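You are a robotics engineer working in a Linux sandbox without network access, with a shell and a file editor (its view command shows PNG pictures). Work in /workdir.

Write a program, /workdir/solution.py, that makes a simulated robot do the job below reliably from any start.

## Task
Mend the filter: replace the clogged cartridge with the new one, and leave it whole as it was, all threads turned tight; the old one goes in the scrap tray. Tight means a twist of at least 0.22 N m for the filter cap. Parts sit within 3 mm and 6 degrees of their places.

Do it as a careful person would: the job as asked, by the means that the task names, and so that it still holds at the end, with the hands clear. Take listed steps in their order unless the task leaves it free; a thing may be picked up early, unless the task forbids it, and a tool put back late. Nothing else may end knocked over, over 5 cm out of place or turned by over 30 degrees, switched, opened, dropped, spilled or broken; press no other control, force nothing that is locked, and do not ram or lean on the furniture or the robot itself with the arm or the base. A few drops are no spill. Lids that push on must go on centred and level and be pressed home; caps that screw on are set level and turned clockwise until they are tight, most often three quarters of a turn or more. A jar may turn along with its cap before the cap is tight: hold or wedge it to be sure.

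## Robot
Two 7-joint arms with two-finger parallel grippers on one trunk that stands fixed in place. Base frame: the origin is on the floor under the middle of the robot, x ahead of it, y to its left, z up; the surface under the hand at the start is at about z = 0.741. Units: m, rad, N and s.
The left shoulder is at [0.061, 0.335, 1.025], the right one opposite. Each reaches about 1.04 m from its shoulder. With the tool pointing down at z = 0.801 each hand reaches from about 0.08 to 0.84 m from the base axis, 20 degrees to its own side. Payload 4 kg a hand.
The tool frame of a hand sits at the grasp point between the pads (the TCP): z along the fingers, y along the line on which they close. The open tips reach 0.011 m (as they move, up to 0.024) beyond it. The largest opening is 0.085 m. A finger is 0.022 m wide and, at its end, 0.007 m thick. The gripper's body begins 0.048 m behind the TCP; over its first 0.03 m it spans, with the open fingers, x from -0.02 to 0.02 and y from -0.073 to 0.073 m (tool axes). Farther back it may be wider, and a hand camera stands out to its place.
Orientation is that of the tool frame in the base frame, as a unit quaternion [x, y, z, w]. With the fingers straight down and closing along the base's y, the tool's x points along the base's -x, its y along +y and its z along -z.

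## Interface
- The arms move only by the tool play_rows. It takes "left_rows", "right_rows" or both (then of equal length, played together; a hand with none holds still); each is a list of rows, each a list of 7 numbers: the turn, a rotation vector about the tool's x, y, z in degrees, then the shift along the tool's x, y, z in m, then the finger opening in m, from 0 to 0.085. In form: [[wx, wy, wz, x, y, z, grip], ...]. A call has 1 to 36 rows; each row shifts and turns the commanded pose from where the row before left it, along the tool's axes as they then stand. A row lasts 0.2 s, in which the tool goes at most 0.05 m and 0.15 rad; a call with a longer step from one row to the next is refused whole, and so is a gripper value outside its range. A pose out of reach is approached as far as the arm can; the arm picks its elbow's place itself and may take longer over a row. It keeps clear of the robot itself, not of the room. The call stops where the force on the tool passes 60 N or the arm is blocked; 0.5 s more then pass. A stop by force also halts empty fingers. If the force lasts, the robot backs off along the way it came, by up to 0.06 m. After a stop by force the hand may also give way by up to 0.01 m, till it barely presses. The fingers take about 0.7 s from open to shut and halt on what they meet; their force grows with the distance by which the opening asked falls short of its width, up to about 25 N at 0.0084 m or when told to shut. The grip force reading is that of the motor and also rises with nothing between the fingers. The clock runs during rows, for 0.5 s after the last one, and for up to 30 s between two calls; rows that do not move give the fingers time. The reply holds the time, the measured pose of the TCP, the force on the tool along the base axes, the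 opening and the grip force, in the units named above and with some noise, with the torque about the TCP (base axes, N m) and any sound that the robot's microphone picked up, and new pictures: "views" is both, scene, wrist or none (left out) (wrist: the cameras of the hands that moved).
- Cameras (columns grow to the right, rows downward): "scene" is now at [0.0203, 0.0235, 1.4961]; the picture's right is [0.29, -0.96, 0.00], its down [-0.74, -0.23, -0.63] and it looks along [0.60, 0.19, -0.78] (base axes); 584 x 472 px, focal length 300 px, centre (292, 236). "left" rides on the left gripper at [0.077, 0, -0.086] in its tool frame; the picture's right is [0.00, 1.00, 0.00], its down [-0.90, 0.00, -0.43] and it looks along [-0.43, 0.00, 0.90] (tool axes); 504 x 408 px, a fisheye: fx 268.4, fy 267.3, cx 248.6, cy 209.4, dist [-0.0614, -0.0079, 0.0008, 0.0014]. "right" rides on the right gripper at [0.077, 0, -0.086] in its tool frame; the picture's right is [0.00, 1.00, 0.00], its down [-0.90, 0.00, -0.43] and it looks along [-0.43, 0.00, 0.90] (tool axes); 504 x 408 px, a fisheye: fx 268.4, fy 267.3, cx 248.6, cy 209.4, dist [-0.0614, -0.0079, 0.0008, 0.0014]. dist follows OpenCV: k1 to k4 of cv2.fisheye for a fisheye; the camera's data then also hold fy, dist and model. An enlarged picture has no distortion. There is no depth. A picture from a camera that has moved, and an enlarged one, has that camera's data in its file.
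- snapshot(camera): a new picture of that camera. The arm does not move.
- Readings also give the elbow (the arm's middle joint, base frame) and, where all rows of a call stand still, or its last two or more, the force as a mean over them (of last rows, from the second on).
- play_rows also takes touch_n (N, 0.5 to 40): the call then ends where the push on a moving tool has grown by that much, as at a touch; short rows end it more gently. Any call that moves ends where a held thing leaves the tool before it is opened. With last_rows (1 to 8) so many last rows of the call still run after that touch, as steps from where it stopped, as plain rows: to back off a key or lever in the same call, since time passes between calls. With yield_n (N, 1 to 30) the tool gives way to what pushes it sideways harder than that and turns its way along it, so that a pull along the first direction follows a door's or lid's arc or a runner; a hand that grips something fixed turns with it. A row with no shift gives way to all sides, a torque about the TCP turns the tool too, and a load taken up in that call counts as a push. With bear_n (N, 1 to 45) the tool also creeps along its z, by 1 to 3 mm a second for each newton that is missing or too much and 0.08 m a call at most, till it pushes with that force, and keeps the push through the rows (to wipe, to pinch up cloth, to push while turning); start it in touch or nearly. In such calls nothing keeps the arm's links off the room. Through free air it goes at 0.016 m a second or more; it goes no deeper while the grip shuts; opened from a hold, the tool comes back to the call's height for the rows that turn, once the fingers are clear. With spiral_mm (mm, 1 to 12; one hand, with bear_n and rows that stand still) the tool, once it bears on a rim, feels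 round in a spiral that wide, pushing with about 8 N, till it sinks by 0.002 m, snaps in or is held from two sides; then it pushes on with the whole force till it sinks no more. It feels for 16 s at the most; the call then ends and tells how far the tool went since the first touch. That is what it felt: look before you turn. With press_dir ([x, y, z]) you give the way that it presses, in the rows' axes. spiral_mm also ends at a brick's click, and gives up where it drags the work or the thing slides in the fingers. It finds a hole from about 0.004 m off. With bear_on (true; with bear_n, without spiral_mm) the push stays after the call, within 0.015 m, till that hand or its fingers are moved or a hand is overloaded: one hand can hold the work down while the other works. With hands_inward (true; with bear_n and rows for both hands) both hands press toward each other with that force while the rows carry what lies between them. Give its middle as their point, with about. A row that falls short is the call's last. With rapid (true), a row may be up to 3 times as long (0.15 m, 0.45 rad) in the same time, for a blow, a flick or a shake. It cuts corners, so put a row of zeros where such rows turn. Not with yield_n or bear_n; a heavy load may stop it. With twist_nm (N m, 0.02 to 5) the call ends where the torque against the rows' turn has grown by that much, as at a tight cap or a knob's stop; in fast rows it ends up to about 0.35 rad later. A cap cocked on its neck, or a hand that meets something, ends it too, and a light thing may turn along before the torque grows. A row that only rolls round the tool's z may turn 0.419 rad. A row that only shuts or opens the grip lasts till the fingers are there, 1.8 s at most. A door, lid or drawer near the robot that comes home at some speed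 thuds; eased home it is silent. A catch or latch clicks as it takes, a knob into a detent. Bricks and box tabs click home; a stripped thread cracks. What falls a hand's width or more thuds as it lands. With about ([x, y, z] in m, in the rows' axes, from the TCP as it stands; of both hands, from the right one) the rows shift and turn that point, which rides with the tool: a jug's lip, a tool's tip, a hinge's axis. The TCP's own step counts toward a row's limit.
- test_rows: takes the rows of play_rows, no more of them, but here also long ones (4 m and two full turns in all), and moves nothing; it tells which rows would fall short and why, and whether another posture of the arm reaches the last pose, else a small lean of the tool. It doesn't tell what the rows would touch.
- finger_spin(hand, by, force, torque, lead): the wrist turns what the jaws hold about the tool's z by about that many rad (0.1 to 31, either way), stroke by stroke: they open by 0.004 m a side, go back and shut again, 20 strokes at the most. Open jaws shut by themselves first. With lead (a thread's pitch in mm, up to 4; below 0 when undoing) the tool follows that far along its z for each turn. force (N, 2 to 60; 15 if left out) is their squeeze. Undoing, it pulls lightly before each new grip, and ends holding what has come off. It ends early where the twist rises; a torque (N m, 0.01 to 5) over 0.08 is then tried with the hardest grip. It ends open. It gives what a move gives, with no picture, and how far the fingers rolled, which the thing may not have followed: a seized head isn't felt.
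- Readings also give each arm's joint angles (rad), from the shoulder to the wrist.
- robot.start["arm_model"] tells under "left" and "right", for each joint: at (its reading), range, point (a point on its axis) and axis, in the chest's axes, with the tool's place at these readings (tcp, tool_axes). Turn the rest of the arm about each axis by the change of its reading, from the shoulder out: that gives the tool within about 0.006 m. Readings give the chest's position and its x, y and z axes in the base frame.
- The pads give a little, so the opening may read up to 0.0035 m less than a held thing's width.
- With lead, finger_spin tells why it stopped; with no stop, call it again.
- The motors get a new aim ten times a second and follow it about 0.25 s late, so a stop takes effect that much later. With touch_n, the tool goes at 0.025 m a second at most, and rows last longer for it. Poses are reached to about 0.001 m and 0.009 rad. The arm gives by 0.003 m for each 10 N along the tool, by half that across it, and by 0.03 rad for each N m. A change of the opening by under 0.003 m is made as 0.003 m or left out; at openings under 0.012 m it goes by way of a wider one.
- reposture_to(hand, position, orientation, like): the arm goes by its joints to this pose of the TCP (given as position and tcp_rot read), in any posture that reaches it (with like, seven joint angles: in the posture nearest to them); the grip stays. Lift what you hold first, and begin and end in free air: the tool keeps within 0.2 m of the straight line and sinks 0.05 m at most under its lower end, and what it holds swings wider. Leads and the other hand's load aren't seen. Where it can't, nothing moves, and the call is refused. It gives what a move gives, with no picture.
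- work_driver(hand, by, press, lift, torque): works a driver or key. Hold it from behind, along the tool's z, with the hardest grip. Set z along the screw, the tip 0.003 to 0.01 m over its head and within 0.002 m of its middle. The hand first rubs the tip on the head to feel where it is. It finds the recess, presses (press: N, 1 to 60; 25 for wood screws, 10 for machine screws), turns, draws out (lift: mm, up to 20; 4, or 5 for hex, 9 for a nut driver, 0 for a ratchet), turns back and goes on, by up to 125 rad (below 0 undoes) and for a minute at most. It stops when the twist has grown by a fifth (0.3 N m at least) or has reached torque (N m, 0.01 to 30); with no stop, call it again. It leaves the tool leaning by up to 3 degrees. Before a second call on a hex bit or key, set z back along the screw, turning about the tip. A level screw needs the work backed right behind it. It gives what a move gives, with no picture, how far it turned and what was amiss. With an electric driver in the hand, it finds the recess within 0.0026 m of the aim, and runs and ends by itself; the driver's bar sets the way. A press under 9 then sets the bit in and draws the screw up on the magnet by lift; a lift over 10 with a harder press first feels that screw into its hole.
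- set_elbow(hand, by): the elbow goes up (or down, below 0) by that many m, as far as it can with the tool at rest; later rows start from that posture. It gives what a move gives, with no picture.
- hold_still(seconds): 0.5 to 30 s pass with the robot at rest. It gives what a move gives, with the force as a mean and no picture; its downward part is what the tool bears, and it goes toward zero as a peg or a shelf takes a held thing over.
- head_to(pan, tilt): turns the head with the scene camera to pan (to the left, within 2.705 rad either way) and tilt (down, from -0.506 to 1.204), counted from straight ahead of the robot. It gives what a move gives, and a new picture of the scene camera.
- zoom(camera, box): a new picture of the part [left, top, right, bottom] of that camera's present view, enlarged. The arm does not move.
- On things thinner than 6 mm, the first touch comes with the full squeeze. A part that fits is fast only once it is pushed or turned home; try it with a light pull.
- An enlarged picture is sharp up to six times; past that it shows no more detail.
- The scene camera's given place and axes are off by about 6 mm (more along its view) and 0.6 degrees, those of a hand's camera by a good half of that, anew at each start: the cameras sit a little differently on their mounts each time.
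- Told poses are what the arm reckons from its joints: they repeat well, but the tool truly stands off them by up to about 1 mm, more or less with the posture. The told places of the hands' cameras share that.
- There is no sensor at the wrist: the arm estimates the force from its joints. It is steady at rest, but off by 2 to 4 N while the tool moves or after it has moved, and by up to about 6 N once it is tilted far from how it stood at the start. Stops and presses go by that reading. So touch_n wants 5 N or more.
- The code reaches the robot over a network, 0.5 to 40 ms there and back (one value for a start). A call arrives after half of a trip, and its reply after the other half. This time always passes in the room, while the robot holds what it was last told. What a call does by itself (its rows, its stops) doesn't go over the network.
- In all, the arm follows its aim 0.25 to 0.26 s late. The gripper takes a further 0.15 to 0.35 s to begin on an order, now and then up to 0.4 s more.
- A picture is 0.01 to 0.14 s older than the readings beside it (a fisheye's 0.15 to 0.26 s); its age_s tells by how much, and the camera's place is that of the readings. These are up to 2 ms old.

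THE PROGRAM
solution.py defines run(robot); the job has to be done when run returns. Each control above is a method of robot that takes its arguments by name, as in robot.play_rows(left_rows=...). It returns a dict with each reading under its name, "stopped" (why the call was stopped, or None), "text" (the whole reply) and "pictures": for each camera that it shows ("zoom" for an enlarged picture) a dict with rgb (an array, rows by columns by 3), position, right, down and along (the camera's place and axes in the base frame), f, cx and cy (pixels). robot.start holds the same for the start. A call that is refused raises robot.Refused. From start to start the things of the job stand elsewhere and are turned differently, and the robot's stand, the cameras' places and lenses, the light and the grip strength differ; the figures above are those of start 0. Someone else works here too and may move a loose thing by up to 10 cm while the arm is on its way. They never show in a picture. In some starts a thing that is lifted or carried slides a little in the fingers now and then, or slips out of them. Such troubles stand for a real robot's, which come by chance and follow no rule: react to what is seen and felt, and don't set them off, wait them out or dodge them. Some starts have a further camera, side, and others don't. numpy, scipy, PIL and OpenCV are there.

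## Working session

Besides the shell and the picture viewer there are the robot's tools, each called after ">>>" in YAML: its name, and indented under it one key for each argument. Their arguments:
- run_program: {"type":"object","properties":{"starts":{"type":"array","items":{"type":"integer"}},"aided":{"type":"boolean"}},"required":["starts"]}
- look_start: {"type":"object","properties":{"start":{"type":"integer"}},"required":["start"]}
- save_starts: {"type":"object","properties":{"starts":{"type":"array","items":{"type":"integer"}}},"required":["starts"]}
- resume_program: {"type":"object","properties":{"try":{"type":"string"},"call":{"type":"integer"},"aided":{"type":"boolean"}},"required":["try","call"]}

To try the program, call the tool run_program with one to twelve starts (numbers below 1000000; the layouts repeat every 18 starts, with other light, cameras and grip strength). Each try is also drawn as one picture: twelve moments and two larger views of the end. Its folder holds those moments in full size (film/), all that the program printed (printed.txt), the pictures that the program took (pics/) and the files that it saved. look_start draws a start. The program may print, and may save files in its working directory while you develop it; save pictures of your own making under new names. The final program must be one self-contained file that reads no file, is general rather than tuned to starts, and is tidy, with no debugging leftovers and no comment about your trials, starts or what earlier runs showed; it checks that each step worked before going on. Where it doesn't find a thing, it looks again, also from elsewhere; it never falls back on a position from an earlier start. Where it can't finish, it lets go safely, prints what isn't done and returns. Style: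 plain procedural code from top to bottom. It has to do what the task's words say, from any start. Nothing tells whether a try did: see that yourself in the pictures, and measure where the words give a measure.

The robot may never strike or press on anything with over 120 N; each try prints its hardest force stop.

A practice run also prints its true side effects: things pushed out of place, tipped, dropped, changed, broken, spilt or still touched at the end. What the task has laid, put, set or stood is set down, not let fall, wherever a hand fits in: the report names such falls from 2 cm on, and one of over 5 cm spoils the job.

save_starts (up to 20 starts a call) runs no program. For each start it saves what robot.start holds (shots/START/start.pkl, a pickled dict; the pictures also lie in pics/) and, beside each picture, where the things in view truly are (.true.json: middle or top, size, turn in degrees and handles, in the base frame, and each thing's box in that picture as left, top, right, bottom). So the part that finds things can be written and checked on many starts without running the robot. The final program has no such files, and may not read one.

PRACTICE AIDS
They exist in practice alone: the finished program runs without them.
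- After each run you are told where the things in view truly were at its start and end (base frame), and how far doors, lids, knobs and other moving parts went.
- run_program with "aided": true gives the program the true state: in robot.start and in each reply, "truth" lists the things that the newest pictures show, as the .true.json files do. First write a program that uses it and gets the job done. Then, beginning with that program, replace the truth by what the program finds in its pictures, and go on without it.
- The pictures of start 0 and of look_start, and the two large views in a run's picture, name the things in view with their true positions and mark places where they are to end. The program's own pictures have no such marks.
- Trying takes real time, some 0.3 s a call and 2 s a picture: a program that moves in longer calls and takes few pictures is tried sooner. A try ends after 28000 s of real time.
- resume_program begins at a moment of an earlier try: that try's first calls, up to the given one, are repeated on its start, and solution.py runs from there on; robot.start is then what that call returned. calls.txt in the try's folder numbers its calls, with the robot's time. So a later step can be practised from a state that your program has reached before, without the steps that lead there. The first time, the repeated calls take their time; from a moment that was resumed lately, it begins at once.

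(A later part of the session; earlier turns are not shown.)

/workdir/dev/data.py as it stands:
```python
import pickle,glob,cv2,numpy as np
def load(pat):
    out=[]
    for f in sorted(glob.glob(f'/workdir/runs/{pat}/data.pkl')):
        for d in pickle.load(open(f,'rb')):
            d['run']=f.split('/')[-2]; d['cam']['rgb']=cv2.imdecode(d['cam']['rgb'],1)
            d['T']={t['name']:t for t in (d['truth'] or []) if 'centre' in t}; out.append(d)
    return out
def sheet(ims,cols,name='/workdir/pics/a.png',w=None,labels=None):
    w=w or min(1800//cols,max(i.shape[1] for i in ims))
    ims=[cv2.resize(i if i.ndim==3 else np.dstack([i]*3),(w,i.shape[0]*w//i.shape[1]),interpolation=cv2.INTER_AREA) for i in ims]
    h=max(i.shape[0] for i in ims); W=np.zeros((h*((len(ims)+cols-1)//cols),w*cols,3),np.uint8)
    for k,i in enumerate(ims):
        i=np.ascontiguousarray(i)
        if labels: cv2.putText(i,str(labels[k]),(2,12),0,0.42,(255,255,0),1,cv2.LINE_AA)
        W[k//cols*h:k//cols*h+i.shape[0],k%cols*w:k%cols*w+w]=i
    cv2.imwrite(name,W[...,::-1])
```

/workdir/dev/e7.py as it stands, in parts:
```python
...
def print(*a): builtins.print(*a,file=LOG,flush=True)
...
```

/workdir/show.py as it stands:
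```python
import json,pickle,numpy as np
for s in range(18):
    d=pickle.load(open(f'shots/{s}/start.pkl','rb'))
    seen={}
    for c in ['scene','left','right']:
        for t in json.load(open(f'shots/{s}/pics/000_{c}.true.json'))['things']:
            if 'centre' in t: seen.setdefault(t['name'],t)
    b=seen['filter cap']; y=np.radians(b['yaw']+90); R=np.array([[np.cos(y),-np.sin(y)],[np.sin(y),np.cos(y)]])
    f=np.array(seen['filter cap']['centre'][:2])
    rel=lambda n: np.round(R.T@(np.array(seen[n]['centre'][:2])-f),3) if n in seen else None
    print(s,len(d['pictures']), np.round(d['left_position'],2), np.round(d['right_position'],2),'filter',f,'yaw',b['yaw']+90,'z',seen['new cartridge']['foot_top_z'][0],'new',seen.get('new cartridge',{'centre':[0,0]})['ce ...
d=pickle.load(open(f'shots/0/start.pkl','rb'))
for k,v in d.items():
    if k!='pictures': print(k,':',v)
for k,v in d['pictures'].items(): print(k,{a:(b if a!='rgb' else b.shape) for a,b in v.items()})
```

```bash
cd /workdir && cat dev/e7.py && python show.py
```

```text
import builtins
LOG=open('log.txt','w')
def print(*a): builtins.print(*a,file=LOG,flush=True)
def extra(r): 
    x=[l for l in r['text'].split('\n') if not l.startswith(('left','right','chest','head','time')) and 'as much as was' not in l]
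    if x: print('   >>',x)
SH=np.array([0.06,0.33,1.025])
def az(P): return np.degrees(np.arctan2(P[1]-SH[1],P[0]-SH[0]))
def ori(P,t=0,roll=0): return Rot.from_euler('z',az(P)+180+roll,degrees=True).as_matrix()@Rot.from_euler('y',t,degrees=True).as_matrix()@DOWN
class Lost(Exception): pass
DATA=[]
def keep(tag,r,key):
    c=dict(r['pictures'][key]); c['rgb']=cv2.imencode('.png',c['rgb'])[1]
    DATA.append(dict(tag=tag,cam=c,truth=r.get('truth'),pose=pose('left'),w=S['r']['left_grip_width']))
def mv(robot,h,p,R=None,tag=None,zoom=None,half=90,**kw):
    r=go(robot,h,p,R,**kw); extra(r); print('      q',r['left_joint angles'])
    if r['stopped'] and 'as much as was asked' not in str(r['stopped']): raise Lost()
    if not r['stopped'] and np.linalg.norm(pose(h)[0]-p)>0.005: print('SHORT'); raise Lost()
    if S[h+'g']==0 and r['left_grip_width']<0.02: print('EMPTY'); raise Lost()
    if tag:
        r=note(robot.play_rows(left_rows=[[0,0,0,0,0,0,S[h+'g']]]*2,views='wrist')); keep(tag,r,h); tr(r,NAMES); extra(r)
        if zoom is not None: keep(tag+'_z',zoomat(robot,h,r['pictures'][h],zoom,half),'zoom')
    return r
NAMES=('filter cap','filter bowl','clogged cartridge','new cartridge','scrap tray','filter body')
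def run(robot):
    try: job(robot)
    except Lost:
        h='left'; builtins.print('LOST',S['r']['stopped'])
        r=note(robot.hold_still(seconds=2)); extra(r)
        p=pose(h)[0]
        r=go(robot,h,[p[0]-0.05,p[1],0.98],g=0.085,views='both'); tr(r,NAMES); keep('lost',r,h)
        r=go(robot,h,[0.35,0.5,1.05],views='scene'); tr(r,NAMES)
        keep('lost_scene',zoomat(robot,'scene',r['pictures']['scene'],S['F'],110),'zoom')
    finally:
        pickle.dump(DATA,open('data.pkl','wb'))
def job(robot):
    note(robot.start)
    T=truth(robot.start)
    B=T['new cartridge']['foot_top_z'][0]
    F=np.array([*T['filter cap']['centre'][:2],B]); S['F']=F
    Tr=np.array([*[t for t in robot.start['truth'] if 'top' in t][0]['top'][:2],B])
    N=np.array([*T['new cartridge']['centre'][:2],B])
    Z=lambda z: np.array([0,0,z])
    h='left'
    def at(r,n,d): return np.array([*truth(r)[n]['centre'][:2],B]) if n in truth(r) else d
    keep('scene',zoomat(robot,'scene',robot.start['pictures']['scene'],F,110),'zoom')
    go(robot,'right',[0.33,-0.48,1.08])
    p=pose(h)[0]; a=np.radians(az(p))
    r=note(robot.reposture_to(hand=h,position=list(p),orientation=list(Rot.from_matrix(ori(p)).as_quat()),like=[-a,0.3,0,1.4,0,1.44,0])); rep(h,'repost'); print(r['left_joint angles'])
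    r=mv(robot,h,F+Z(0.24),ori(F,20),tag='cap_high',zoom=F+Z(0.14),half=70); F=at(r,'filter cap',F)
    r=mv(robot,h,F+Z(0.165),ori(F,0,90),tag='cap_90',zoom=F+Z(0.14),half=100,step=0.02)
    r=mv(robot,h,F+Z(0.165),ori(F,0,0),tag='cap_0',zoom=F+Z(0.14),half=100)
    r=mv(robot,h,F+Z(0.165),ori(F,0,-90),tag='cap_-90',zoom=F+Z(0.14),half=100); F=at(r,'filter cap',F)
    mv(robot,h,F+Z(0.147),step=0.02,g=0.075)
    for k in range(12):
        r=note(robot.play_rows(left_rows=[[0]*7]+[[0,0,-22.5,0,0,-0.0015/16,0]]*8)); extra(r)
        z0=r['left_position'][2]
        r=note(robot.play_rows(left_rows=[[0,0,0,0,0,-0.003,0]]+[[0]*7]*2)); rep(h,'pull'); extra(r); print('      q',r['left_joint angles'])
        if r['left_position'][2]-z0>0.0015 and k>4: break
        r=note(robot.play_rows(left_rows=[[0,0,0,0,0,0.003,0],[0,0,0,0,0,0,0.072]]+[[0,0,22.5,0,0,0,0.072]]*8)); extra(r)
    mv(robot,h,F+Z(0.174),ori(F,0,90),g=0,step=0.01,tag='cap_held')
    Pc=F+[-0.13,-0.08,0]; Pb=F+[-0.13,0.03,0]
    mv(robot,h,Pc+Z(0.178),ori(Pc))
    mv(robot,h,Pc+Z(0.05),tag='cap_held2')
    mv(robot,h,Pc+Z(0.02),touch_n=6,step=0.002)
    grip(robot,h,0.08)
    mv(robot,h,Pc+Z(0.07),tag='cap_parked')
    mv(robot,h,Pc+Z(0.2))
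    R=ori(F,15)
    r=mv(robot,h,F+Z(0.17),R,g=0.085,tag='bowl_on',zoom=F+Z(0.11)); F=at(r,'filter bowl',F)
    mv(robot,h,F+Z(0.11),step=0.02)
    grip(robot,h,0)
    mv(robot,h,F+Z(0.22),step=0.015,tag='bowl_held',zoom=F+Z(0.19),half=130)
    mv(robot,h,Pb+Z(0.22),ori(Pb,15))
    r=mv(robot,h,Pb+Z(0.095),tag='bowl_held2',zoom=Pb+Z(0.065),half=130)
    mv(robot,h,Pb+Z(0.06),touch_n=6,step=0.002)
    grip(robot,h,0.08)
    r=mv(robot,h,Pb+Z(0.12),tag='bowl_parked',zoom=Pb+Z(0.05),half=100)
    mv(robot,h,Pb+Z(0.18))
    r=mv(robot,h,F+Z(0.17),R,tag='old_on',zoom=F+Z(0.09)); F=at(r,'clogged cartridge',F)
    mv(robot,h,F+Z(0.105),step=0.02,g=0.065)
    grip(robot,h,0)
    r=mv(robot,h,F+Z(0.215),step=0.015,tag='old_held'); Tr=at(r,'scrap tray',Tr)
    mv(robot,h,0.6*F+0.4*Tr+Z(0.2))
    r=mv(robot,h,Tr+Z(0.12),ori(Tr,15),tag='old_held2')
    mv(robot,h,Tr+Z(0.06),touch_n=6,step=0.004)
    grip(robot,h,0.065)
    mv(robot,h,Tr+Z(0.12),tag='old_tray')
    mv(robot,h,0.3*F+0.7*Tr+Z(0.17))
    r=mv(robot,h,F+Z(0.18),R,g=0.085,tag='seat',zoom=F+Z(0.08),half=90)
    N=at(r,'new cartridge',N); F=at(r,'filter body',F)
    r=mv(robot,h,N+Z(0.18),ori(N,15),tag='new_high'); N=at(r,'new cartridge',N)
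    r=mv(robot,h,N+Z(0.115),tag='new_hover',zoom=N+Z(0.05)); N=at(r,'new cartridge',N)
    mv(robot,h,N+Z(0.115))
    mv(robot,h,N+Z(0.065),step=0.02,g=0.065)
    grip(robot,h,0)
    mv(robot,h,N+Z(0.22))
    r=mv(robot,h,F+Z(0.22),R,tag='new_held',zoom=F+Z(0.2),half=120)
    mv(robot,h,F+Z(0.215))
    mv(robot,h,F+Z(0.095),touch_n=8,step=0.004,tag='new_in')
    grip(robot,h,0.065)
    mv(robot,h,F+Z(0.17),g=0.085,tag='new_on',zoom=F+Z(0.09))
    r=mv(robot,h,Pb+Z(0.17),ori(Pb,15),tag='bowl_high'); Pb=at(r,'filter bowl',Pb)
    mv(robot,h,Pb+Z(0.13))
    mv(robot,h,Pb+Z(0.07),step=0.02)
    grip(robot,h,0)
    mv(robot,h,Pb+Z(0.225))
    mv(robot,h,F+Z(0.225),R,tag='bowl_held3',zoom=F+Z(0.195),half=130)
    mv(robot,h,F+Z(0.10),touch_n=8,step=0.004,tag='bowl_in')
    grip(robot,h,0.08)
    mv(robot,h,F+Z(0.17),tag='bowl_on2',zoom=F+Z(0.1))
    r=mv(robot,h,Pc+Z(0.17),ori(Pc),tag='cap_high2'); Pc=at(r,'filter cap',Pc)
    mv(robot,h,Pc+Z(0.07))
    mv(robot,h,Pc+Z(0.028),step=0.02)
    grip(robot,h,0)
    mv(robot,h,Pc+Z(0.178),ori(F,0,90))
    mv(robot,h,F+Z(0.174),ori(F,0,90),tag='cap_held3',zoom=F+Z(0.16),half=110)
    mv(robot,h,F+Z(0.14),touch_n=6,step=0.002,tag='cap_set')
    for k in range(10):
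        left=180
        note(robot.play_rows(left_rows=[[0]*7]))
        while left>4:
            d=10 if k<6 else 3
            n=min(36,int(round(left/d))) or 1
            R0=pose(h)[1]
            r=note(robot.play_rows(left_rows=[[0,0,d,0,0,0.0015*d/360,0]]*n,twist_nm=0.35)); rep(h,'screw %d'%k); extra(r)
            left-=np.degrees(Rot.from_matrix(R0.T@pose(h)[1]).magnitude())+1
            if r['stopped'] and r['left_torque'][2]>0.35: break
        else:
            r=note(robot.play_rows(left_rows=[[0,0,0,0,0,0,0.072]]+[[0,0,-22.5,0,0,0,0.072]]*8)); extra(r); continue
        break
    for j in range(3): note(robot.hold_still(seconds=0.5)); rep(h,'still')
    grip(robot,h,0.08)
    for j in range(3): note(robot.hold_still(seconds=0.5)); rep(h,'still')
    mv(robot,h,F+Z(0.17),pose(h)[1],tag='cap_end',zoom=F+Z(0.14),half=100)
0 3 [0.4  0.22 1.12] [ 0.45 -0.11  1.09] filter [0.544 0.115] yaw 1.0 z 0.75 new [0.57, 0.248] [0.028 0.133] tray [-0.011 -0.158] board [ 0.06 -0.  ] [0.058, 0.058, 0.026] [0.869, 0.894] 0.0
1 3 [0.45 0.3  1.06] [ 0.44 -0.15  1.07] filter [0.544 0.052] yaw 12.0 z 0.748 new [0.453, 0.219] [-0.054  0.182] tray [-0.011 -0.157] board [ 0.059 -0.   ] [0.058, 0.058, 0.026] [0.867, 0.892] 0.0
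2 3 [0.38 0.26 1.12] [ 0.37 -0.05  1.14] filter [0.494 0.106] yaw 10.0 z 0.751 new [0.415, 0.283] [-0.047  0.188] tray [-0.011 -0.159] board [ 0.061 -0.001] [0.058, 0.058, 0.026] [0.87, 0.895] 0.0
3 3 [0.38 0.26 1.14] [ 0.45 -0.09  1.06] filter [0.524 0.073] yaw 3.0 z 0.751 new [0.583, 0.283] [0.07  0.207] tray [-0.011 -0.159] board [ 0.06 -0.  ] [0.058, 0.058, 0.026] [0.87, 0.895] 0.0
4 3 [0.54 0.05 1.09] [ 0.49 -0.38  1.09] filter [ 0.557 -0.153] yaw -15.0 z 0.757 new [0.66, -0.117] [0.09  0.061] tray [-0.009 -0.158] board [0.06  0.001] [0.058, 0.058, 0.026] [0.876, 0.901] 0.0
5 3 [0.46 0.05 1.15] [ 0.37 -0.27  1.15] filter [ 0.514 -0.112] yaw -6.0 z 0.749 new [0.51, 0.076] [-0.024  0.187] tray [-0.011 -0.158] board None [0.058, 0.058, 0.026] [0.868, 0.893] 0.0
6 3 [0.42 0.19 1.12] [ 0.35 -0.14  1.16] filter [ 0.673 -0.006] yaw -11.0 z 0.758 new [0.732, 0.158] [0.027 0.172] tray None board None [0.058, 0.058, 0.026] [0.877, 0.902] 0.0
7 3 [0.41 0.21 1.14] [ 0.5  -0.21  1.06] filter [ 0.502 -0.016] yaw -10.0 z 0.741 new [0.496, 0.206] [-0.044  0.218] tray [-0.009 -0.158] board [0.06 0.  ] [0.058, 0.058, 0.026] [0.86, 0.885] 0.0
8 3 [0.45 0.12 1.05] [ 0.41 -0.21  1.15] filter [ 0.434 -0.049] yaw 2.0 z 0.75 new [0.479, 0.139] [0.052 0.186] tray [-0.009 -0.158] board [0.06  0.001] [0.058, 0.058, 0.026] [0.869, 0.895] 0.0
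9 3 [0.43 0.17 1.13] [ 0.42 -0.19  1.1 ] filter [0.64  0.019] yaw -5.0 z 0.746 new [0.726, 0.171] [0.072 0.159] tray [-0.01  -0.158] board None [0.058, 0.058, 0.026] [0.865, 0.89] 0.0
10 3 [0.45 0.31 1.1 ] [ 0.37 -0.06  1.13] filter [0.469 0.068] yaw 4.0 z 0.756 new [0.511, 0.247] [0.054 0.176] tray [-0.009 -0.158] board [0.06  0.001] [0.058, 0.058, 0.026] [0.875, 0.9] 0.0
11 3 [0.41 0.21 1.09] [ 0.49 -0.23  1.06] filter [0.496 0.   ] yaw -1.0 z 0.752 new [0.401, 0.164] [-0.098  0.162] tray [-0.011 -0.158] board [ 0.06  -0.001] [0.058, 0.058, 0.026] [0.871, 0.897] 0.0
12 3 [0.5  0.22 1.06] [ 0.42 -0.2   1.11] filter [ 0.598 -0.008] yaw 6.0 z 0.751 new [0.507, 0.174] [-0.071  0.191] tray [-0.009 -0.158] board [0.06  0.001] [0.058, 0.058, 0.026] [0.87, 0.895] 0.0
13 3 [0.44 0.14 1.06] [ 0.41 -0.22  1.12] filter [ 0.642 -0.002] yaw 4.0 z 0.751 new [0.523, 0.125] [-0.11   0.135] tray [-0.011 -0.158] board [ 0.06 -0.  ] [0.058, 0.058, 0.026] [0.87, 0.895] 0.0
14 3 [0.38 0.38 1.16] [ 0.38 -0.03  1.12] filter [0.495 0.14 ] yaw 5.0 z 0.754 new [0.522, 0.35] [0.045 0.207] tray [-0.011 -0.159] board [ 0.06 -0.  ] [0.058, 0.058, 0.026] [0.873, 0.899] 0.0
15 3 [0.48 0.25 1.08] [ 0.44 -0.12  1.09] filter [0.553 0.062] yaw 2.0 z 0.74 new [0.502, 0.202] [-0.046  0.142] tray [-0.011 -0.158] board [ 0.06 -0.  ] [0.058, 0.058, 0.026] [0.859, 0.884] 0.0
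16 3 [0.42 0.19 1.13] [ 0.42 -0.19  1.1 ] filter [ 0.654 -0.001] yaw -6.0 z 0.74 new [0.684, 0.175] [0.011 0.178] tray [-0.008 -0.159] board None [0.058, 0.058, 0.026] [0.859, 0.885] 0.0
17 3 [0.44 0.32 1.11] [ 0.37 -0.05  1.08] filter [0.526 0.125] yaw 9.0 z 0.74 new [0.507, 0.235] [-0.002  0.112] tray [-0.011 -0.158] board [ 0.06 -0.  ] [0.058, 0.058, 0.026] [0.859, 0.885] 0.0
stopped : None
text : time_s: 0.0
left_position: [0.4028, 0.2215, 1.117]
left_tcp_rot: [0.0, 1.0, 0.0, 0.0]
left_wrist_force: [0.0, 0.0, -0.1]
left_torque: [0.0, 0.0, 0.0]
left_grip_width: 0.0852
left_gripper_force: 0.0
left_joint angles: [0.117, 0.117, -0.215, 1.51, 0.024, 1.518, 2.812]
left_elbow: [0.1082, 0.3299, 1.4429]
right_position: [0.4465, -0.1094, 1.0916]
right_tcp_rot: [-0.001, 1.0, 0.0, 0.001]
right_wrist_force: [0.1, 0.0, 0.1]
right_torque: [0.0, 0.0, 0.0]
right_grip_width: 0.0852
right_gripper_force: 0.1
right_joint angles: [0.309, 0.335, -0.307, 1.321, 0.101, 1.497, 2.536]
right_elbow: [0.192, -0.2941, 1.4229]
chest position: [0.0001, 0.0001, 1.0247]
chest axes: [[1.0, -0.0004, 0.0], [0.0004, 1.0, 0.0], [0.0, 0.0, 1.0]]
head pan, tilt: [0.3, 0.89]
time_s : 0.0
left_position : [0.4028, 0.2215, 1.117]
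left_tcp_rot : [0.0, 1.0, 0.0, 0.0]
left_wrist_force : [0.0, 0.0, -0.1]
left_torque : [0.0, 0.0, 0.0]
left_grip_width : 0.0852
left_gripper_force : 0.0
left_joint angles : [0.117, 0.117, -0.215, 1.51, 0.024, 1.518, 2.812]
left_elbow : [0.1082, 0.3299, 1.4429]
right_position : [0.4465, -0.1094, 1.0916]
right_tcp_rot : [-0.001, 1.0, 0.0, 0.001]
right_wrist_force : [0.1, 0.0, 0.1]
right_torque : [0.0, 0.0, 0.0]
right_grip_width : 0.0852
right_gripper_force : 0.1
right_joint angles : [0.309, 0.335, -0.307, 1.321, 0.101, 1.497, 2.536]
right_elbow : [0.192, -0.2941, 1.4229]
chest position : [0.0001, 0.0001, 1.0247]
chest axes : [[1.0, -0.0004, 0.0], [0.0004, 1.0, 0.0], [0.0, 0.0, 1.0]]
head pan, tilt : [0.3, 0.89]
arm_model : {'left': {'at': [0.11624, 0.11676, -0.21398, 1.50936, 0.02478, 1.51861, 2.81155], 'range': [[-3.05433, 3.05433], [-2.19911, 2.19911], [-3.05433, 3.05433], [0.03491, 2.53073], [-3.05433, 3.05433], [-2.04204, 2.04204], [-3.05433, 3.05433]], 'point': [[0.06, 0.33, -0.1284], [0.0606, 0.3353, 0.0], [0.0857, 0.3388, 0.2089], [0.108, 0.33, 0.4181], [0.3029, 0.2564, 0.4072], [0.4029, 0.222, 0.4017], [0.4027, 0.2218, 0.2342]], 'axis': [[0.0, 0.0, -1.0], [0.116, 0.9932, 0.0], [0.1158, -0.0135, 0.9932], [0.3229, 0.9461, -0.0248], [0.9447, -0.3238, -0.0526], [0.3242, 0.946, 0.0], [-0.0004, 0.0002, -1.0]], 'slides': [False, False, False, False, False, False, False], 'tcp': [0.4027, 0.2219, 0.0922], 'tool_axes': [[-1.0, 0.0001, 0.0004], [0.0001, 1.0, 0.0002], [-0.0004, 0.0002, -1.0]]}, 'right': {'at': [0.30892, 0.33563, -0.30718, 1.32104, 0.10053, 1.49819, 2.53614], 'range': [[-3.05433, 3.05433], [-2.19911, 2.19911], [-3.05433, 3.05433], [0.03491, 2.53073], [-3.05433, 3.05433], [-2.04204, 2.04204], [-3.05433, 3.05433]], 'point': [[0.06, -0.33, -0.1284], [0.0616, -0.3351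, 0.0], [0.1296, -0.3201, 0.1986], [0.192, -0.2938, 0.3979], [0.3592, -0.17, 0.3838], [0.4459, -0.1096, 0.3763], [0.4461, -0.1093, 0.2088]], 'axis': [[0.0, 0.0, 1.0], [-0.304, 0.9527, 0.0], [-0.3138, -0.1001, -0.9442], [-0.5618, 0.8212, 0.0996], [-0.8193, -0.569, 0.0708], [-0.5705, 0.8213, -0.0004], [-0.0017, -0.0007, 1.0]], 'slides': [False, False, False, False, False, False, False], 'tcp': [0.4463, -0.1092, 0.0668], 'tool_axes': [[-1.0, -0.0016, -0.0017], [-0.0016, 1.0, 0.0007], [0.0017, 0.0007, -1.0]]}}
scene {'position': array([0.0203, 0.0235, 1.4961]), 'right': array([ 0.2945, -0.9557,  0.    ]), 'down': array([-0.7424, -0.2288, -0.6297]), 'along': array([ 0.6018,  0.1854, -0.7768]), 'f': 300.2, 'cx': 292.0, 'cy': 236.0, 'age_s': 0.124, 'rgb': (472, 584, 3)}
right {'position': array([ 0.3687, -0.1101,  1.1776]), 'right': array([-0.0023,  1.    ,  0.0031]), 'down': array([9.019e-01, 7.000e-04, 4.321e-01]), 'along': array([ 0.4321,  0.0037, -0.9019]), 'f': 268.4, 'cx': 248.6, 'cy': 209.4, 'fy': 267.3, 'dist': array([-0.0614, -0.0079,  0.0008,  0.0014]), 'model': 'fisheye', 'age_s': 0.203, 'rgb': (408, 504, 3)}
left {'position': array([0.3258, 0.2219, 1.2032]), 'right': array([-5.0e-04,  1.0e+00,  2.6e-03]), 'down': array([ 9.028e-01, -6.000e-04,  4.301e-01]), 'along': array([ 0.4301,  0.0026, -0.9028]), 'f': 268.4, 'cx': 248.6, 'cy': 209.4, 'fy': 267.3, 'dist': array([-0.0614, -0.0079,  0.0008,  0.0014]), 'model': 'fisheye', 'age_s': 0.173, 'rgb': (408, 504, 3)}
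```

```bash
cd /workdir/dev && python -c "
from data import *
D=load('009_start1')
D=[d for d in D if not d['tag'].endswith('_z')]
print(len(D))
sheet([d['cam']['rgb'] for d in D[:30]],6,labels=[d['tag'] for d in D[:30]])
"
```

```text
30
```

View /workdir/pics/a.png

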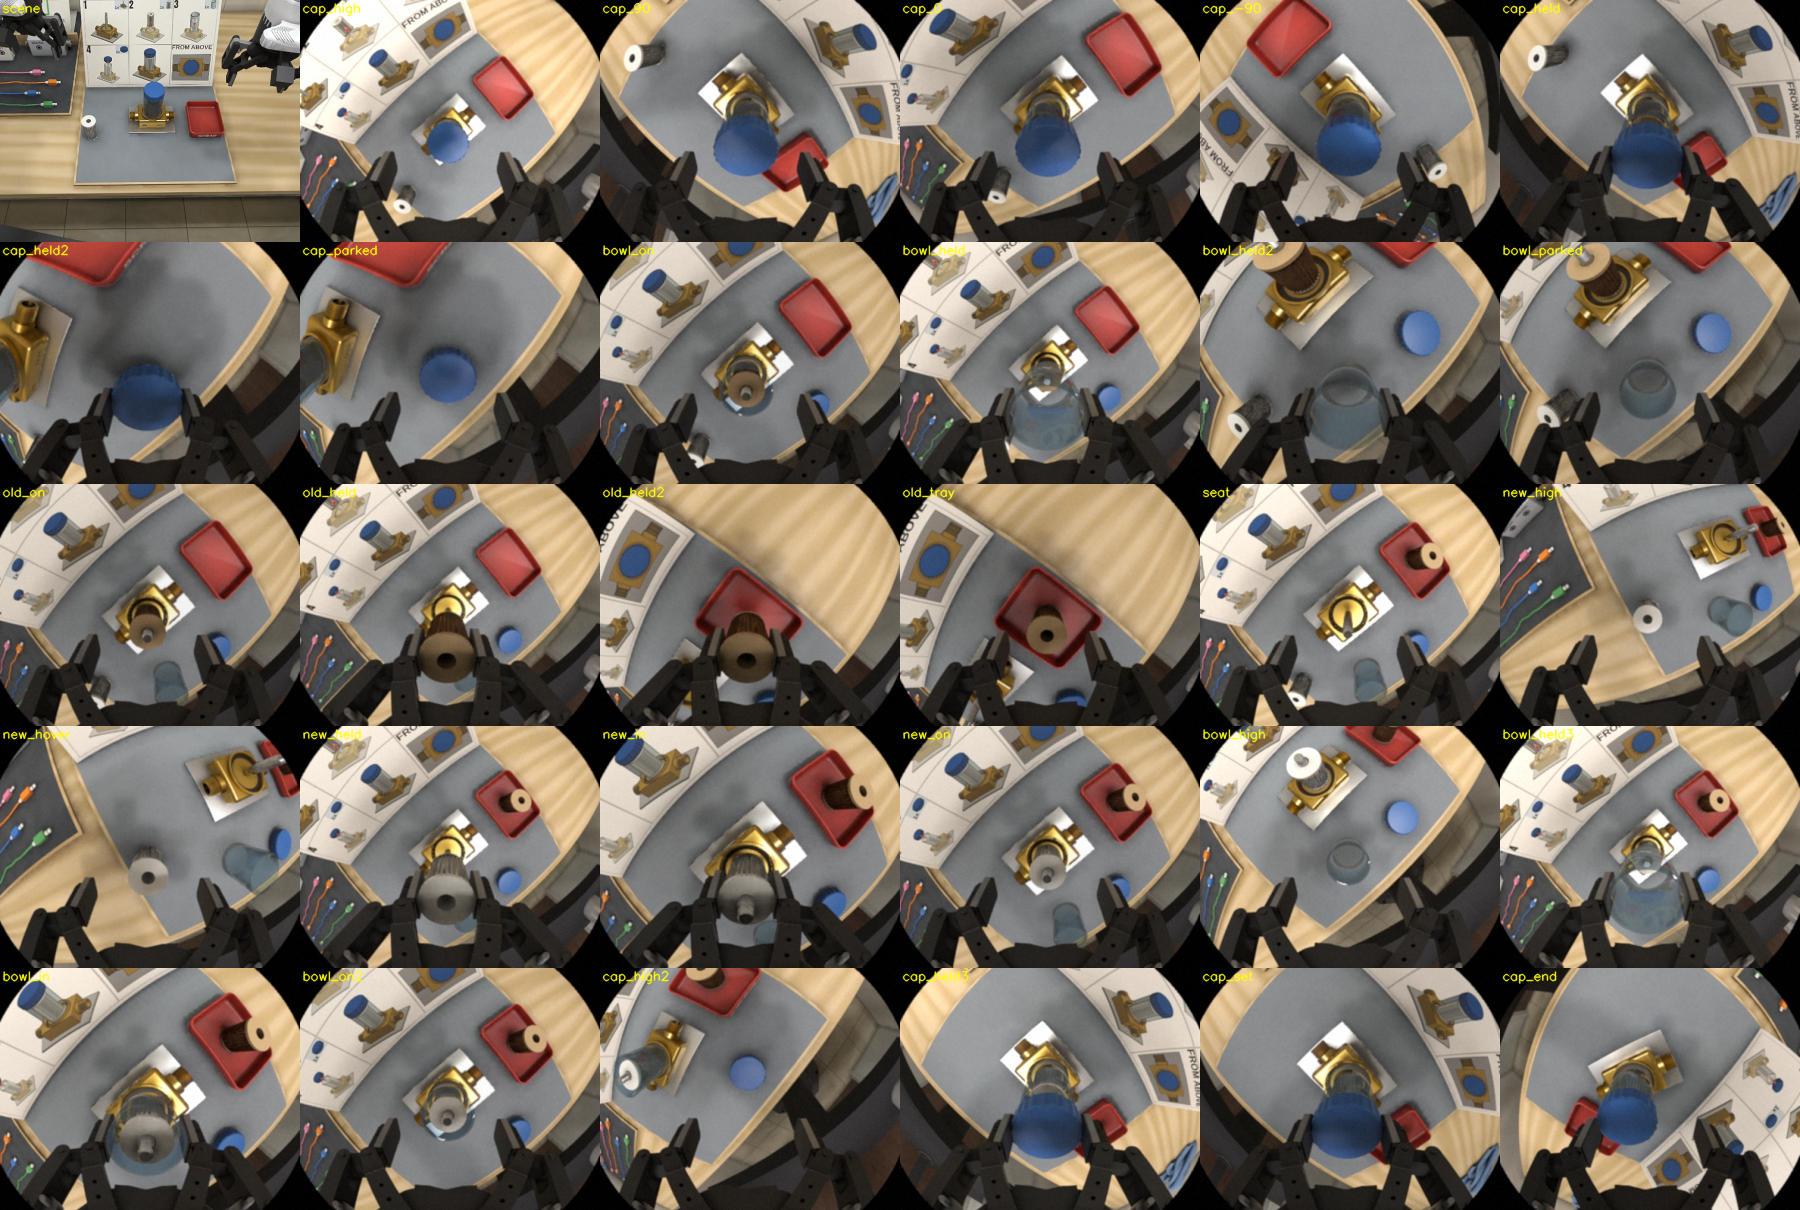

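```bash
cd /workdir/dev && python -c "
from data import *
D=load('009_start3')
D=[d for d in D if d['tag'].endswith('_z')]
print(len(D))
sheet([d['cam']['rgb'] for d in D[:18]],6,labels=[d['tag'] for d in D[:18]])
"
```

```text
17
```

View /workdir/pics/a.png

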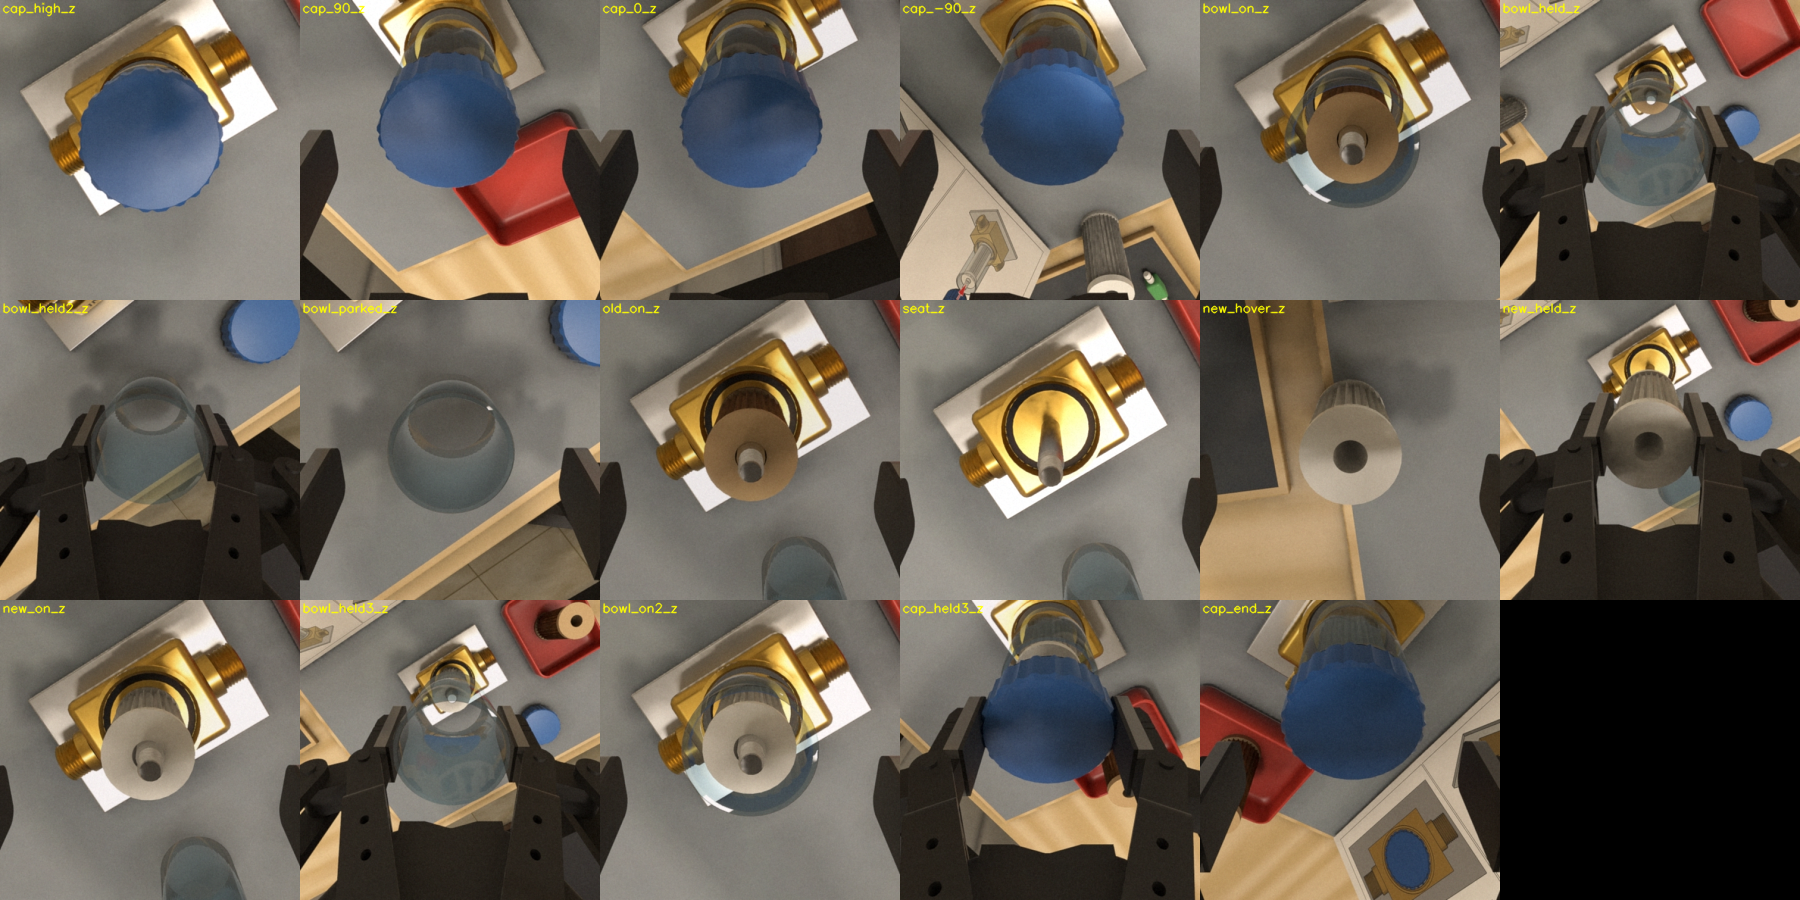

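```bash
cd /workdir/dev && cat > v1.py <<'EOF'
import numpy as np, cv2
from scipy.spatial.transform import Rotation as Rot
from types import SimpleNamespace as NS
def camera(p):
    return NS(rgb=p['rgb'], eye=np.array(p['position'],float), axes=np.array([p['right'],p['down'],p['along']],float).T,
              f=np.array([p['f'],p.get('fy',p['f'])]), c=np.array([p['cx'],p['cy']],float), dist=p['dist'] if p.get('model')=='fisheye' else None)
def project(cam,P):
    q=(P-cam.eye)@cam.axes
    if cam.dist is None: s=1/np.maximum(q[...,2],1e-6)
    else:
        r=np.hypot(q[...,0],q[...,1])+1e-9; t=np.arctan2(r,q[...,2])
        s=t*np.polyval([*cam.dist[::-1],1],t*t)/r
    return cam.c+cam.f*q[...,:2]*s[...,None]
def plan(cam,img,c,half,res):
    t=np.arange(-half,half+1e-9,res)
    P=np.stack(np.broadcast_arrays(c[0]+t[:,None],c[1]+t[None,:],c[2]),-1)
    return cv2.remap(img,project(cam,P).astype(np.float32),None,cv2.INTER_LINEAR),P
EOF
python -c "
from data import *
from v1 import *
D=load('009_start3')+load('009_start6')
ims=[];lab=[]
for d in D:
    if d['tag'] in('cap_high_z','cap_0_z','seat_z','new_hover_z','bowl_parked_z','bowl_on2_z'):
        n,dz={'cap_high_z':('filter cap',0),'cap_0_z':('filter cap',0),'seat_z':('filter body',-0.095),'new_hover_z':('new cartridge',0),'bowl_parked_z':('filter bowl',0),'bowl_on2_z':('filter bowl',0)}[d['tag']]
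        t=d['T'][n]; c=np.array([*t['centre'][:2],t['foot_top_z'][1]+dz]); print(d['tag'],t)
        cam=camera(d['cam']); im,P=plan(cam,cam.rgb,c,0.04,0.000178); ims.append(im); lab.append(d['tag'])
sheet(ims,4,labels=lab)
print({k:v for k,v in d['cam'].items() if k!='rgb'})
"
```

```text
cap_high_z {'name': 'filter cap', 'centre': [0.524, 0.073, 0.882], 'size': [0.058, 0.058, 0.026], 'yaw': -87.0, 'tilt': 0, 'foot_top_z': [0.87, 0.895]}
cap_0_z {'name': 'filter cap', 'centre': [0.524, 0.073, 0.882], 'size': [0.058, 0.058, 0.026], 'yaw': -87.0, 'tilt': 0, 'foot_top_z': [0.87, 0.895]}
bowl_parked_z {'name': 'filter bowl', 'centre': [0.395, 0.103, 0.793], 'size': [0.056, 0.056, 0.084], 'yaw': -92.0, 'tilt': 0, 'foot_top_z': [0.751, 0.835]}
seat_z {'name': 'filter body', 'centre': [0.524, 0.073, 0.818], 'size': [0.14, 0.1, 0.135], 'yaw': -87.0, 'tilt': 0, 'foot_top_z': [0.751, 0.886]}
new_hover_z {'name': 'new cartridge', 'centre': [0.583, 0.283, 0.789], 'size': [0.04, 0.04, 0.076], 'yaw': 156.0, 'tilt': 0, 'foot_top_z': [0.751, 0.827]}
bowl_on2_z {'name': 'filter bowl', 'centre': [0.525, 0.073, 0.833], 'size': [0.056, 0.056, 0.084], 'yaw': -86.0, 'tilt': 0, 'foot_top_z': [0.791, 0.875]}
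cap_high_z {'name': 'filter cap', 'centre': [0.673, -0.006, 0.89], 'size': [0.058, 0.058, 0.026], 'yaw': -101.0, 'tilt': 0, 'foot_top_z': [0.877, 0.902]}
cap_0_z {'name': 'filter cap', 'centre': [0.673, -0.006, 0.89], 'size': [0.058, 0.058, 0.026], 'yaw': -101.0, 'tilt': 0, 'foot_top_z': [0.877, 0.902]}
bowl_parked_z {'name': 'filter bowl', 'centre': [0.544, 0.024, 0.8], 'size': [0.056, 0.056, 0.084], 'yaw': -105.0, 'tilt': 0, 'foot_top_z': [0.758, 0.842]}
seat_z {'name': 'filter body', 'centre': [0.673, -0.005, 0.825], 'size': [0.14, 0.1, 0.135], 'yaw': -101.0, 'tilt': 0, 'foot_top_z': [0.758, 0.893]}
new_hover_z {'name': 'new cartridge', 'centre': [0.732, 0.158, 0.796], 'size': [0.04, 0.04, 0.076], 'yaw': 126.0, 'tilt': 0, 'foot_top_z': [0.758, 0.834]}
bowl_on2_z {'name': 'filter bowl', 'centre': [0.673, -0.004, 0.84], 'size': [0.056, 0.056, 0.084], 'yaw': -101.0, 'tilt': 0, 'foot_top_z': [0.798, 0.882]}
{'position': array([ 2.8600e-02, -1.0000e-03,  1.5033e+00]), 'right': array([-0.0116, -0.9999,  0.    ]), 'down': array([-0.7183,  0.0083, -0.6957]), 'along': array([ 0.6957, -0.0081, -0.7183]), 'f': 648.0, 'cx': 294.1, 'cy': 199.5, 'age_s': 0.04}
```

View /workdir/pics/a.png

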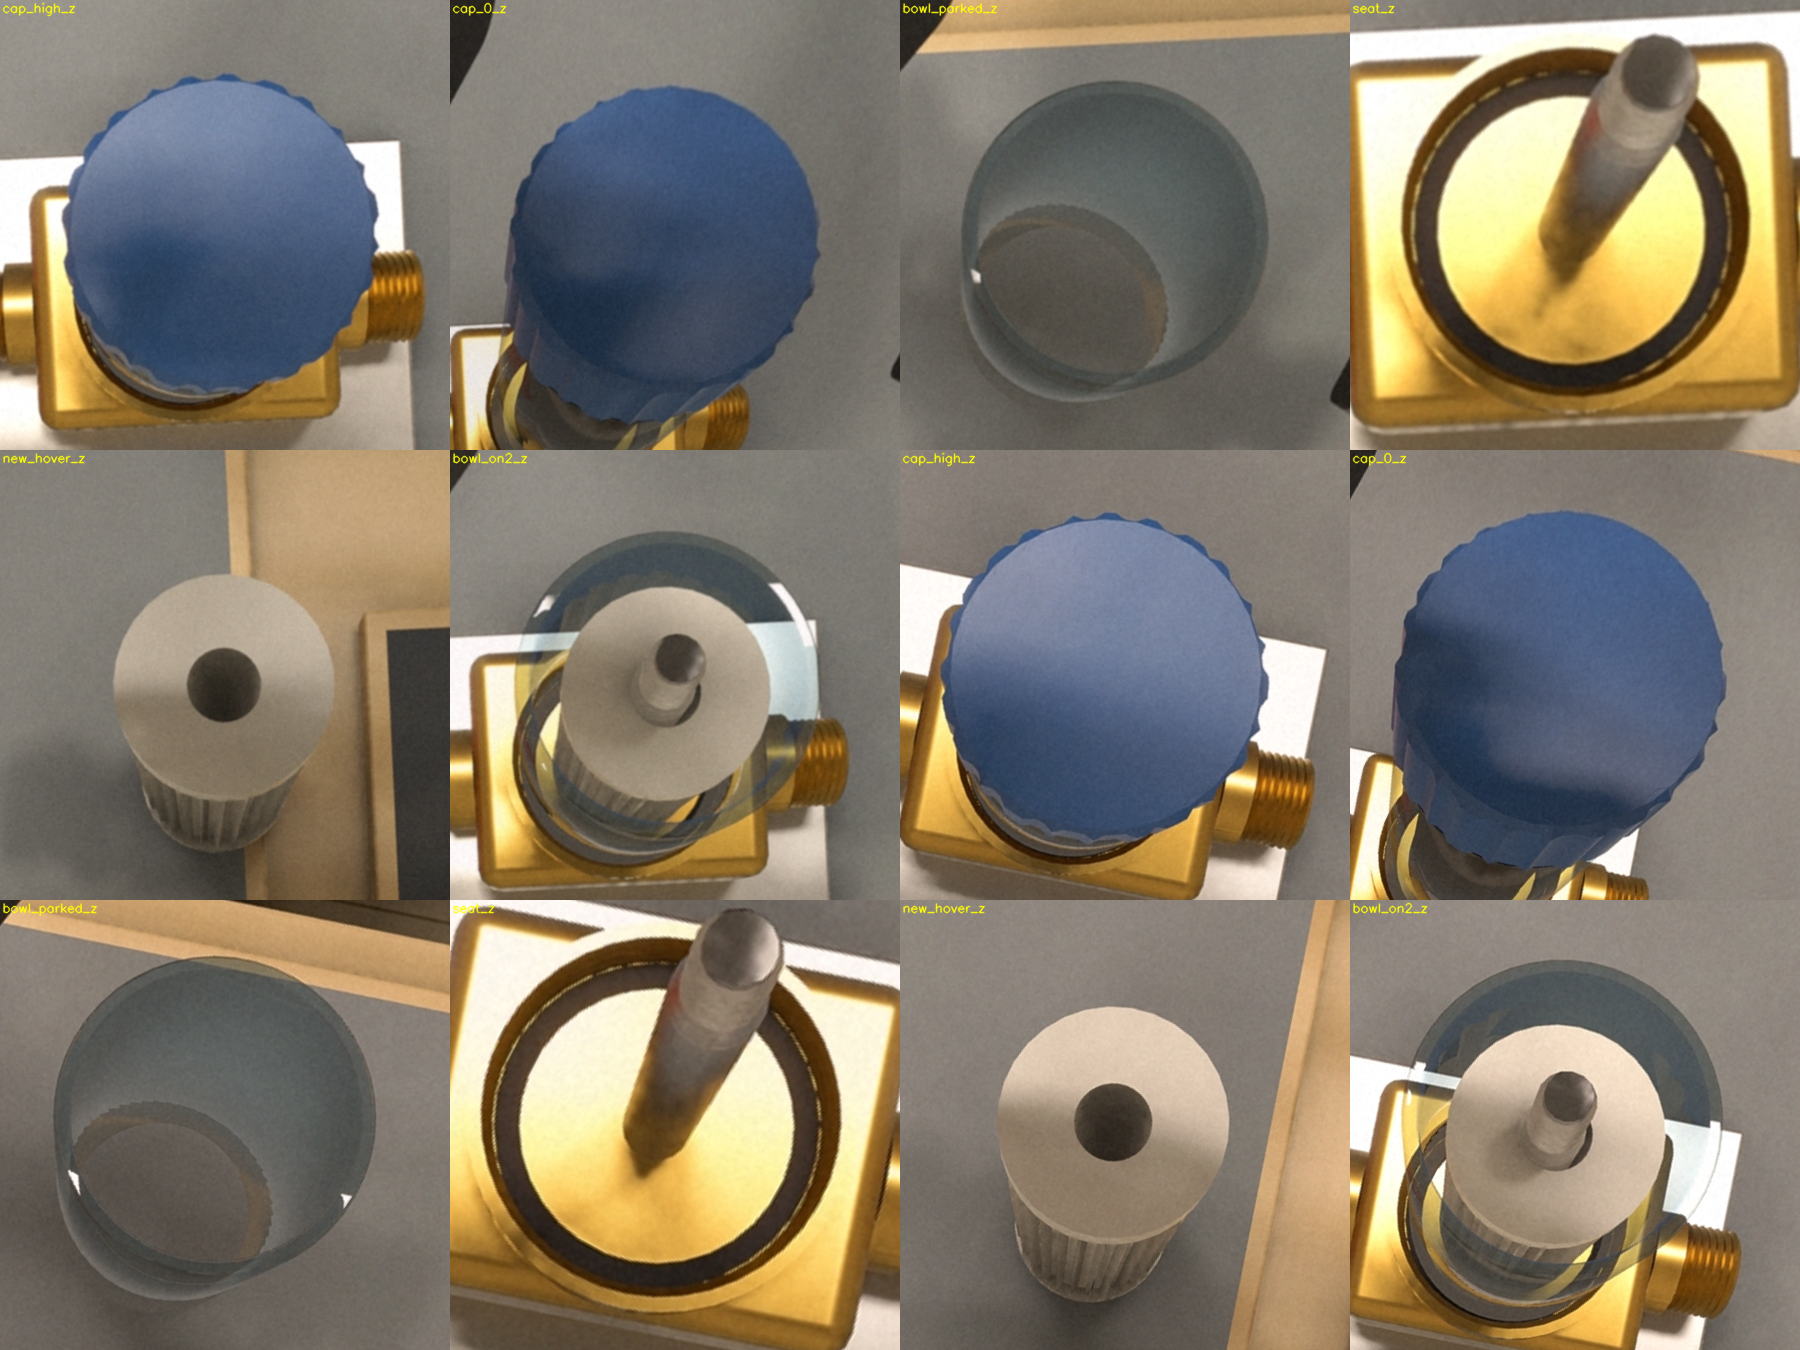

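```bash
cd /workdir/dev && cat >> v1.py <<'EOF'
UP=np.array([0,0,1.])
def unit(v): return v/(np.linalg.norm(v,axis=-1,keepdims=True)+1e-12)
def edge_field(cam,sigma):
    """Direction of colour steps as a doubled angle, about 1 long on the middle of any clear edge."""
    im=cv2.GaussianBlur(np.log(cam.rgb.astype(np.float32)+12),(0,0),sigma)
    grey=im.mean(2,keepdims=True)
    im=np.concatenate([grey,1.5*(im-grey)],2)
    gx,gy=cv2.Sobel(im,cv2.CV_32F,1,0)*sigma/8,cv2.Sobel(im,cv2.CV_32F,0,1)*sigma/8
    xx,yy,xy=(gx*gx).sum(2),(gy*gy).sum(2),(gx*gy).sum(2)
    k=2*int(1.5*sigma+0.5)+1
    peak=cv2.dilate(xx+yy,np.ones((k,k)))+0.012**2
    return np.dstack([(xx-yy)/peak,2*xy/peak])
def sample(img,uv):
    return cv2.remap(img,uv.astype(np.float32),None,cv2.INTER_LINEAR)
def ring_score(cam,field,C,r,n=72):
    t=np.linspace(0,2*np.pi,n+1); ring=np.stack([np.cos(t),np.sin(t),0*t],-1)/np.cos(np.pi/n)
    uv=project(cam,C[:,None]+np.reshape(r,(-1,1,1))*ring)
    d=uv[:,1:]-uv[:,:-1]; L=np.linalg.norm(d,axis=-1)
    e=sample(field,(uv[:,1:]+uv[:,:-1])/2)
    s=(e[...,0]*(d[...,1]**2-d[...,0]**2)-2*e[...,1]*d[...,0]*d[...,1])/L
    return s.sum(1)/L.sum(1)
def fit_ring(cam,c,r,span=0.005,dr=0.0012):
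    px=cam.f[0]/np.linalg.norm(c-cam.eye)
    for step in (0.0006,0.0003,0.00012,0.00005):
        field=edge_field(cam,max(1.2,step*px*0.8))
        t=np.arange(-span,span+1e-9,step); q=np.arange(-dr,dr+1e-9,step)
        G=np.stack(np.meshgrid(t,t,q,indexing='ij'),-1).reshape(-1,3)
        s=ring_score(cam,field,c+G*[1,1,0],r+G[:,2]); i=s.argmax(); c=c+G[i]*[1,1,0]; r=r+G[i,2]; span=dr=1.2*step
    return c,r,s[i]
EOF
cat > t1.py <<'EOF'
from data import *
from v1 import *
import pickle
D=load('009*')
M={'cap_high_z':('filter cap',0,.0275),'cap_90_z':('filter cap',0,.0275),'cap_0_z':('filter cap',0,.0275),'cap_-90_z':('filter cap',0,.0275),'seat_z':('filter body',-0.095,.024),'new_hover_z':('new cartridge',0,.02),'old_on_z':('clogged cartridge',0,.02),'new_on_z':('new cartridge',0,.02),'bowl_parked_z':('filter bowl',0,.028),'bowl_on2_z':('filter bowl',0,.028),'new_held_z':('new cartridge',0,.02)}
out=[]
for d in D:
    if d['tag'] in M:
        n,dz,r=M[d['tag']]
        if n not in d['T']: continue
        t=d['T'][n]; c=np.array([*t['centre'][:2],t['foot_top_z'][1]+dz])
        cam=camera(d['cam']); c1,r1,s=fit_ring(cam,c,r)
        if d['run'][-1] in '136':print(d['run'],d['tag'],np.round((c1-c)[:2]*1000,2),round(r1*1000,2),round(s,2))
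        out.append(dict(run=d['run'],tag=d['tag'],eye=cam.eye,axes=cam.axes,c=c1,r=r1,true=c,s=s))
pickle.dump(out,open('rings.pkl','wb'))
EOF
time python t1.py
```

```text
009_start1 cap_high_z [-1.32  1.31] 27.64 0.5
009_start1 cap_90_z [-1.62 -0.96] 27.46 0.52
009_start1 cap_0_z [-2.11  1.79] 26.44 0.6
009_start1 cap_-90_z [0.89 1.56] 26.42 0.67
009_start1 bowl_parked_z [-1.16  1.37] 26.74 0.62
009_start1 old_on_z [-1.14  1.03] 19.84 0.6
009_start1 seat_z [-2.48  1.69] 23.89 0.8
009_start1 new_hover_z [-1.68  0.59] 19.47 0.69
009_start1 new_held_z [-0.31  0.47] 19.89 0.58
009_start1 new_on_z [-1.21  1.42] 19.77 0.65
009_start1 bowl_on2_z [-1.81  1.56] 27.17 0.56
009_start11 cap_high_z [-3.5   1.98] 28.43 0.4
009_start11 cap_90_z [-2.76 -4.39] 27.76 0.67
009_start11 cap_0_z [-4.63  3.17] 27.87 0.67
009_start11 cap_-90_z [3.04 4.97] 27.92 0.71
009_start11 bowl_parked_z [-3.81  3.54] 28.42 0.69
009_start11 old_on_z [-4.44  2.46] 20.72 0.57
009_start3 cap_high_z [ 2.04 -1.26] 27.81 0.43
009_start3 cap_90_z [0.29 2.53] 26.42 0.61
009_start3 cap_0_z [ 2.74 -1.98] 27.39 0.49
009_start3 cap_-90_z [-1.93 -3.06] 26.32 0.69
009_start3 bowl_parked_z [ 1.66 -1.86] 27.34 0.69
009_start3 old_on_z [ 1.54 -1.21] 20.01 0.59
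009_start3 seat_z [ 0.94 -0.73] 23.89 0.8
009_start3 new_hover_z [ 1.68 -0.19] 19.65 0.66
009_start3 new_held_z [ 2.34 -0.61] 19.59 0.57
009_start3 new_on_z [ 2.39 -0.43] 19.94 0.58
009_start3 bowl_on2_z [ 1.72 -1.39] 27.29 0.5
009_start6 cap_high_z [ 0.34 -3.68] 29.12 0.41
009_start6 cap_90_z [ 1.44 -2.23] 28.16 0.63
009_start6 cap_0_z [-1.14 -1.86] 28.04 0.62
009_start6 cap_-90_z [-0.79  1.24] 28.17 0.61
009_start6 bowl_parked_z [-1.33 -1.93] 28.79 0.68
009_start6 old_on_z [-0.61 -2.58] 20.91 0.57
009_start6 seat_z [ 0.17 -3.31] 24.44 0.77
009_start6 new_hover_z [-0.54 -2.11] 20.56 0.69
009_start6 new_held_z [-2.64 -1.44] 20.91 0.58
009_start6 new_on_z [-0.98 -2.59] 20.49 0.61
009_start6 bowl_on2_z [-0.73 -2.34] 28.72 0.56
real	0m9.559s
user	0m9.114s
sys	0m0.658s
```

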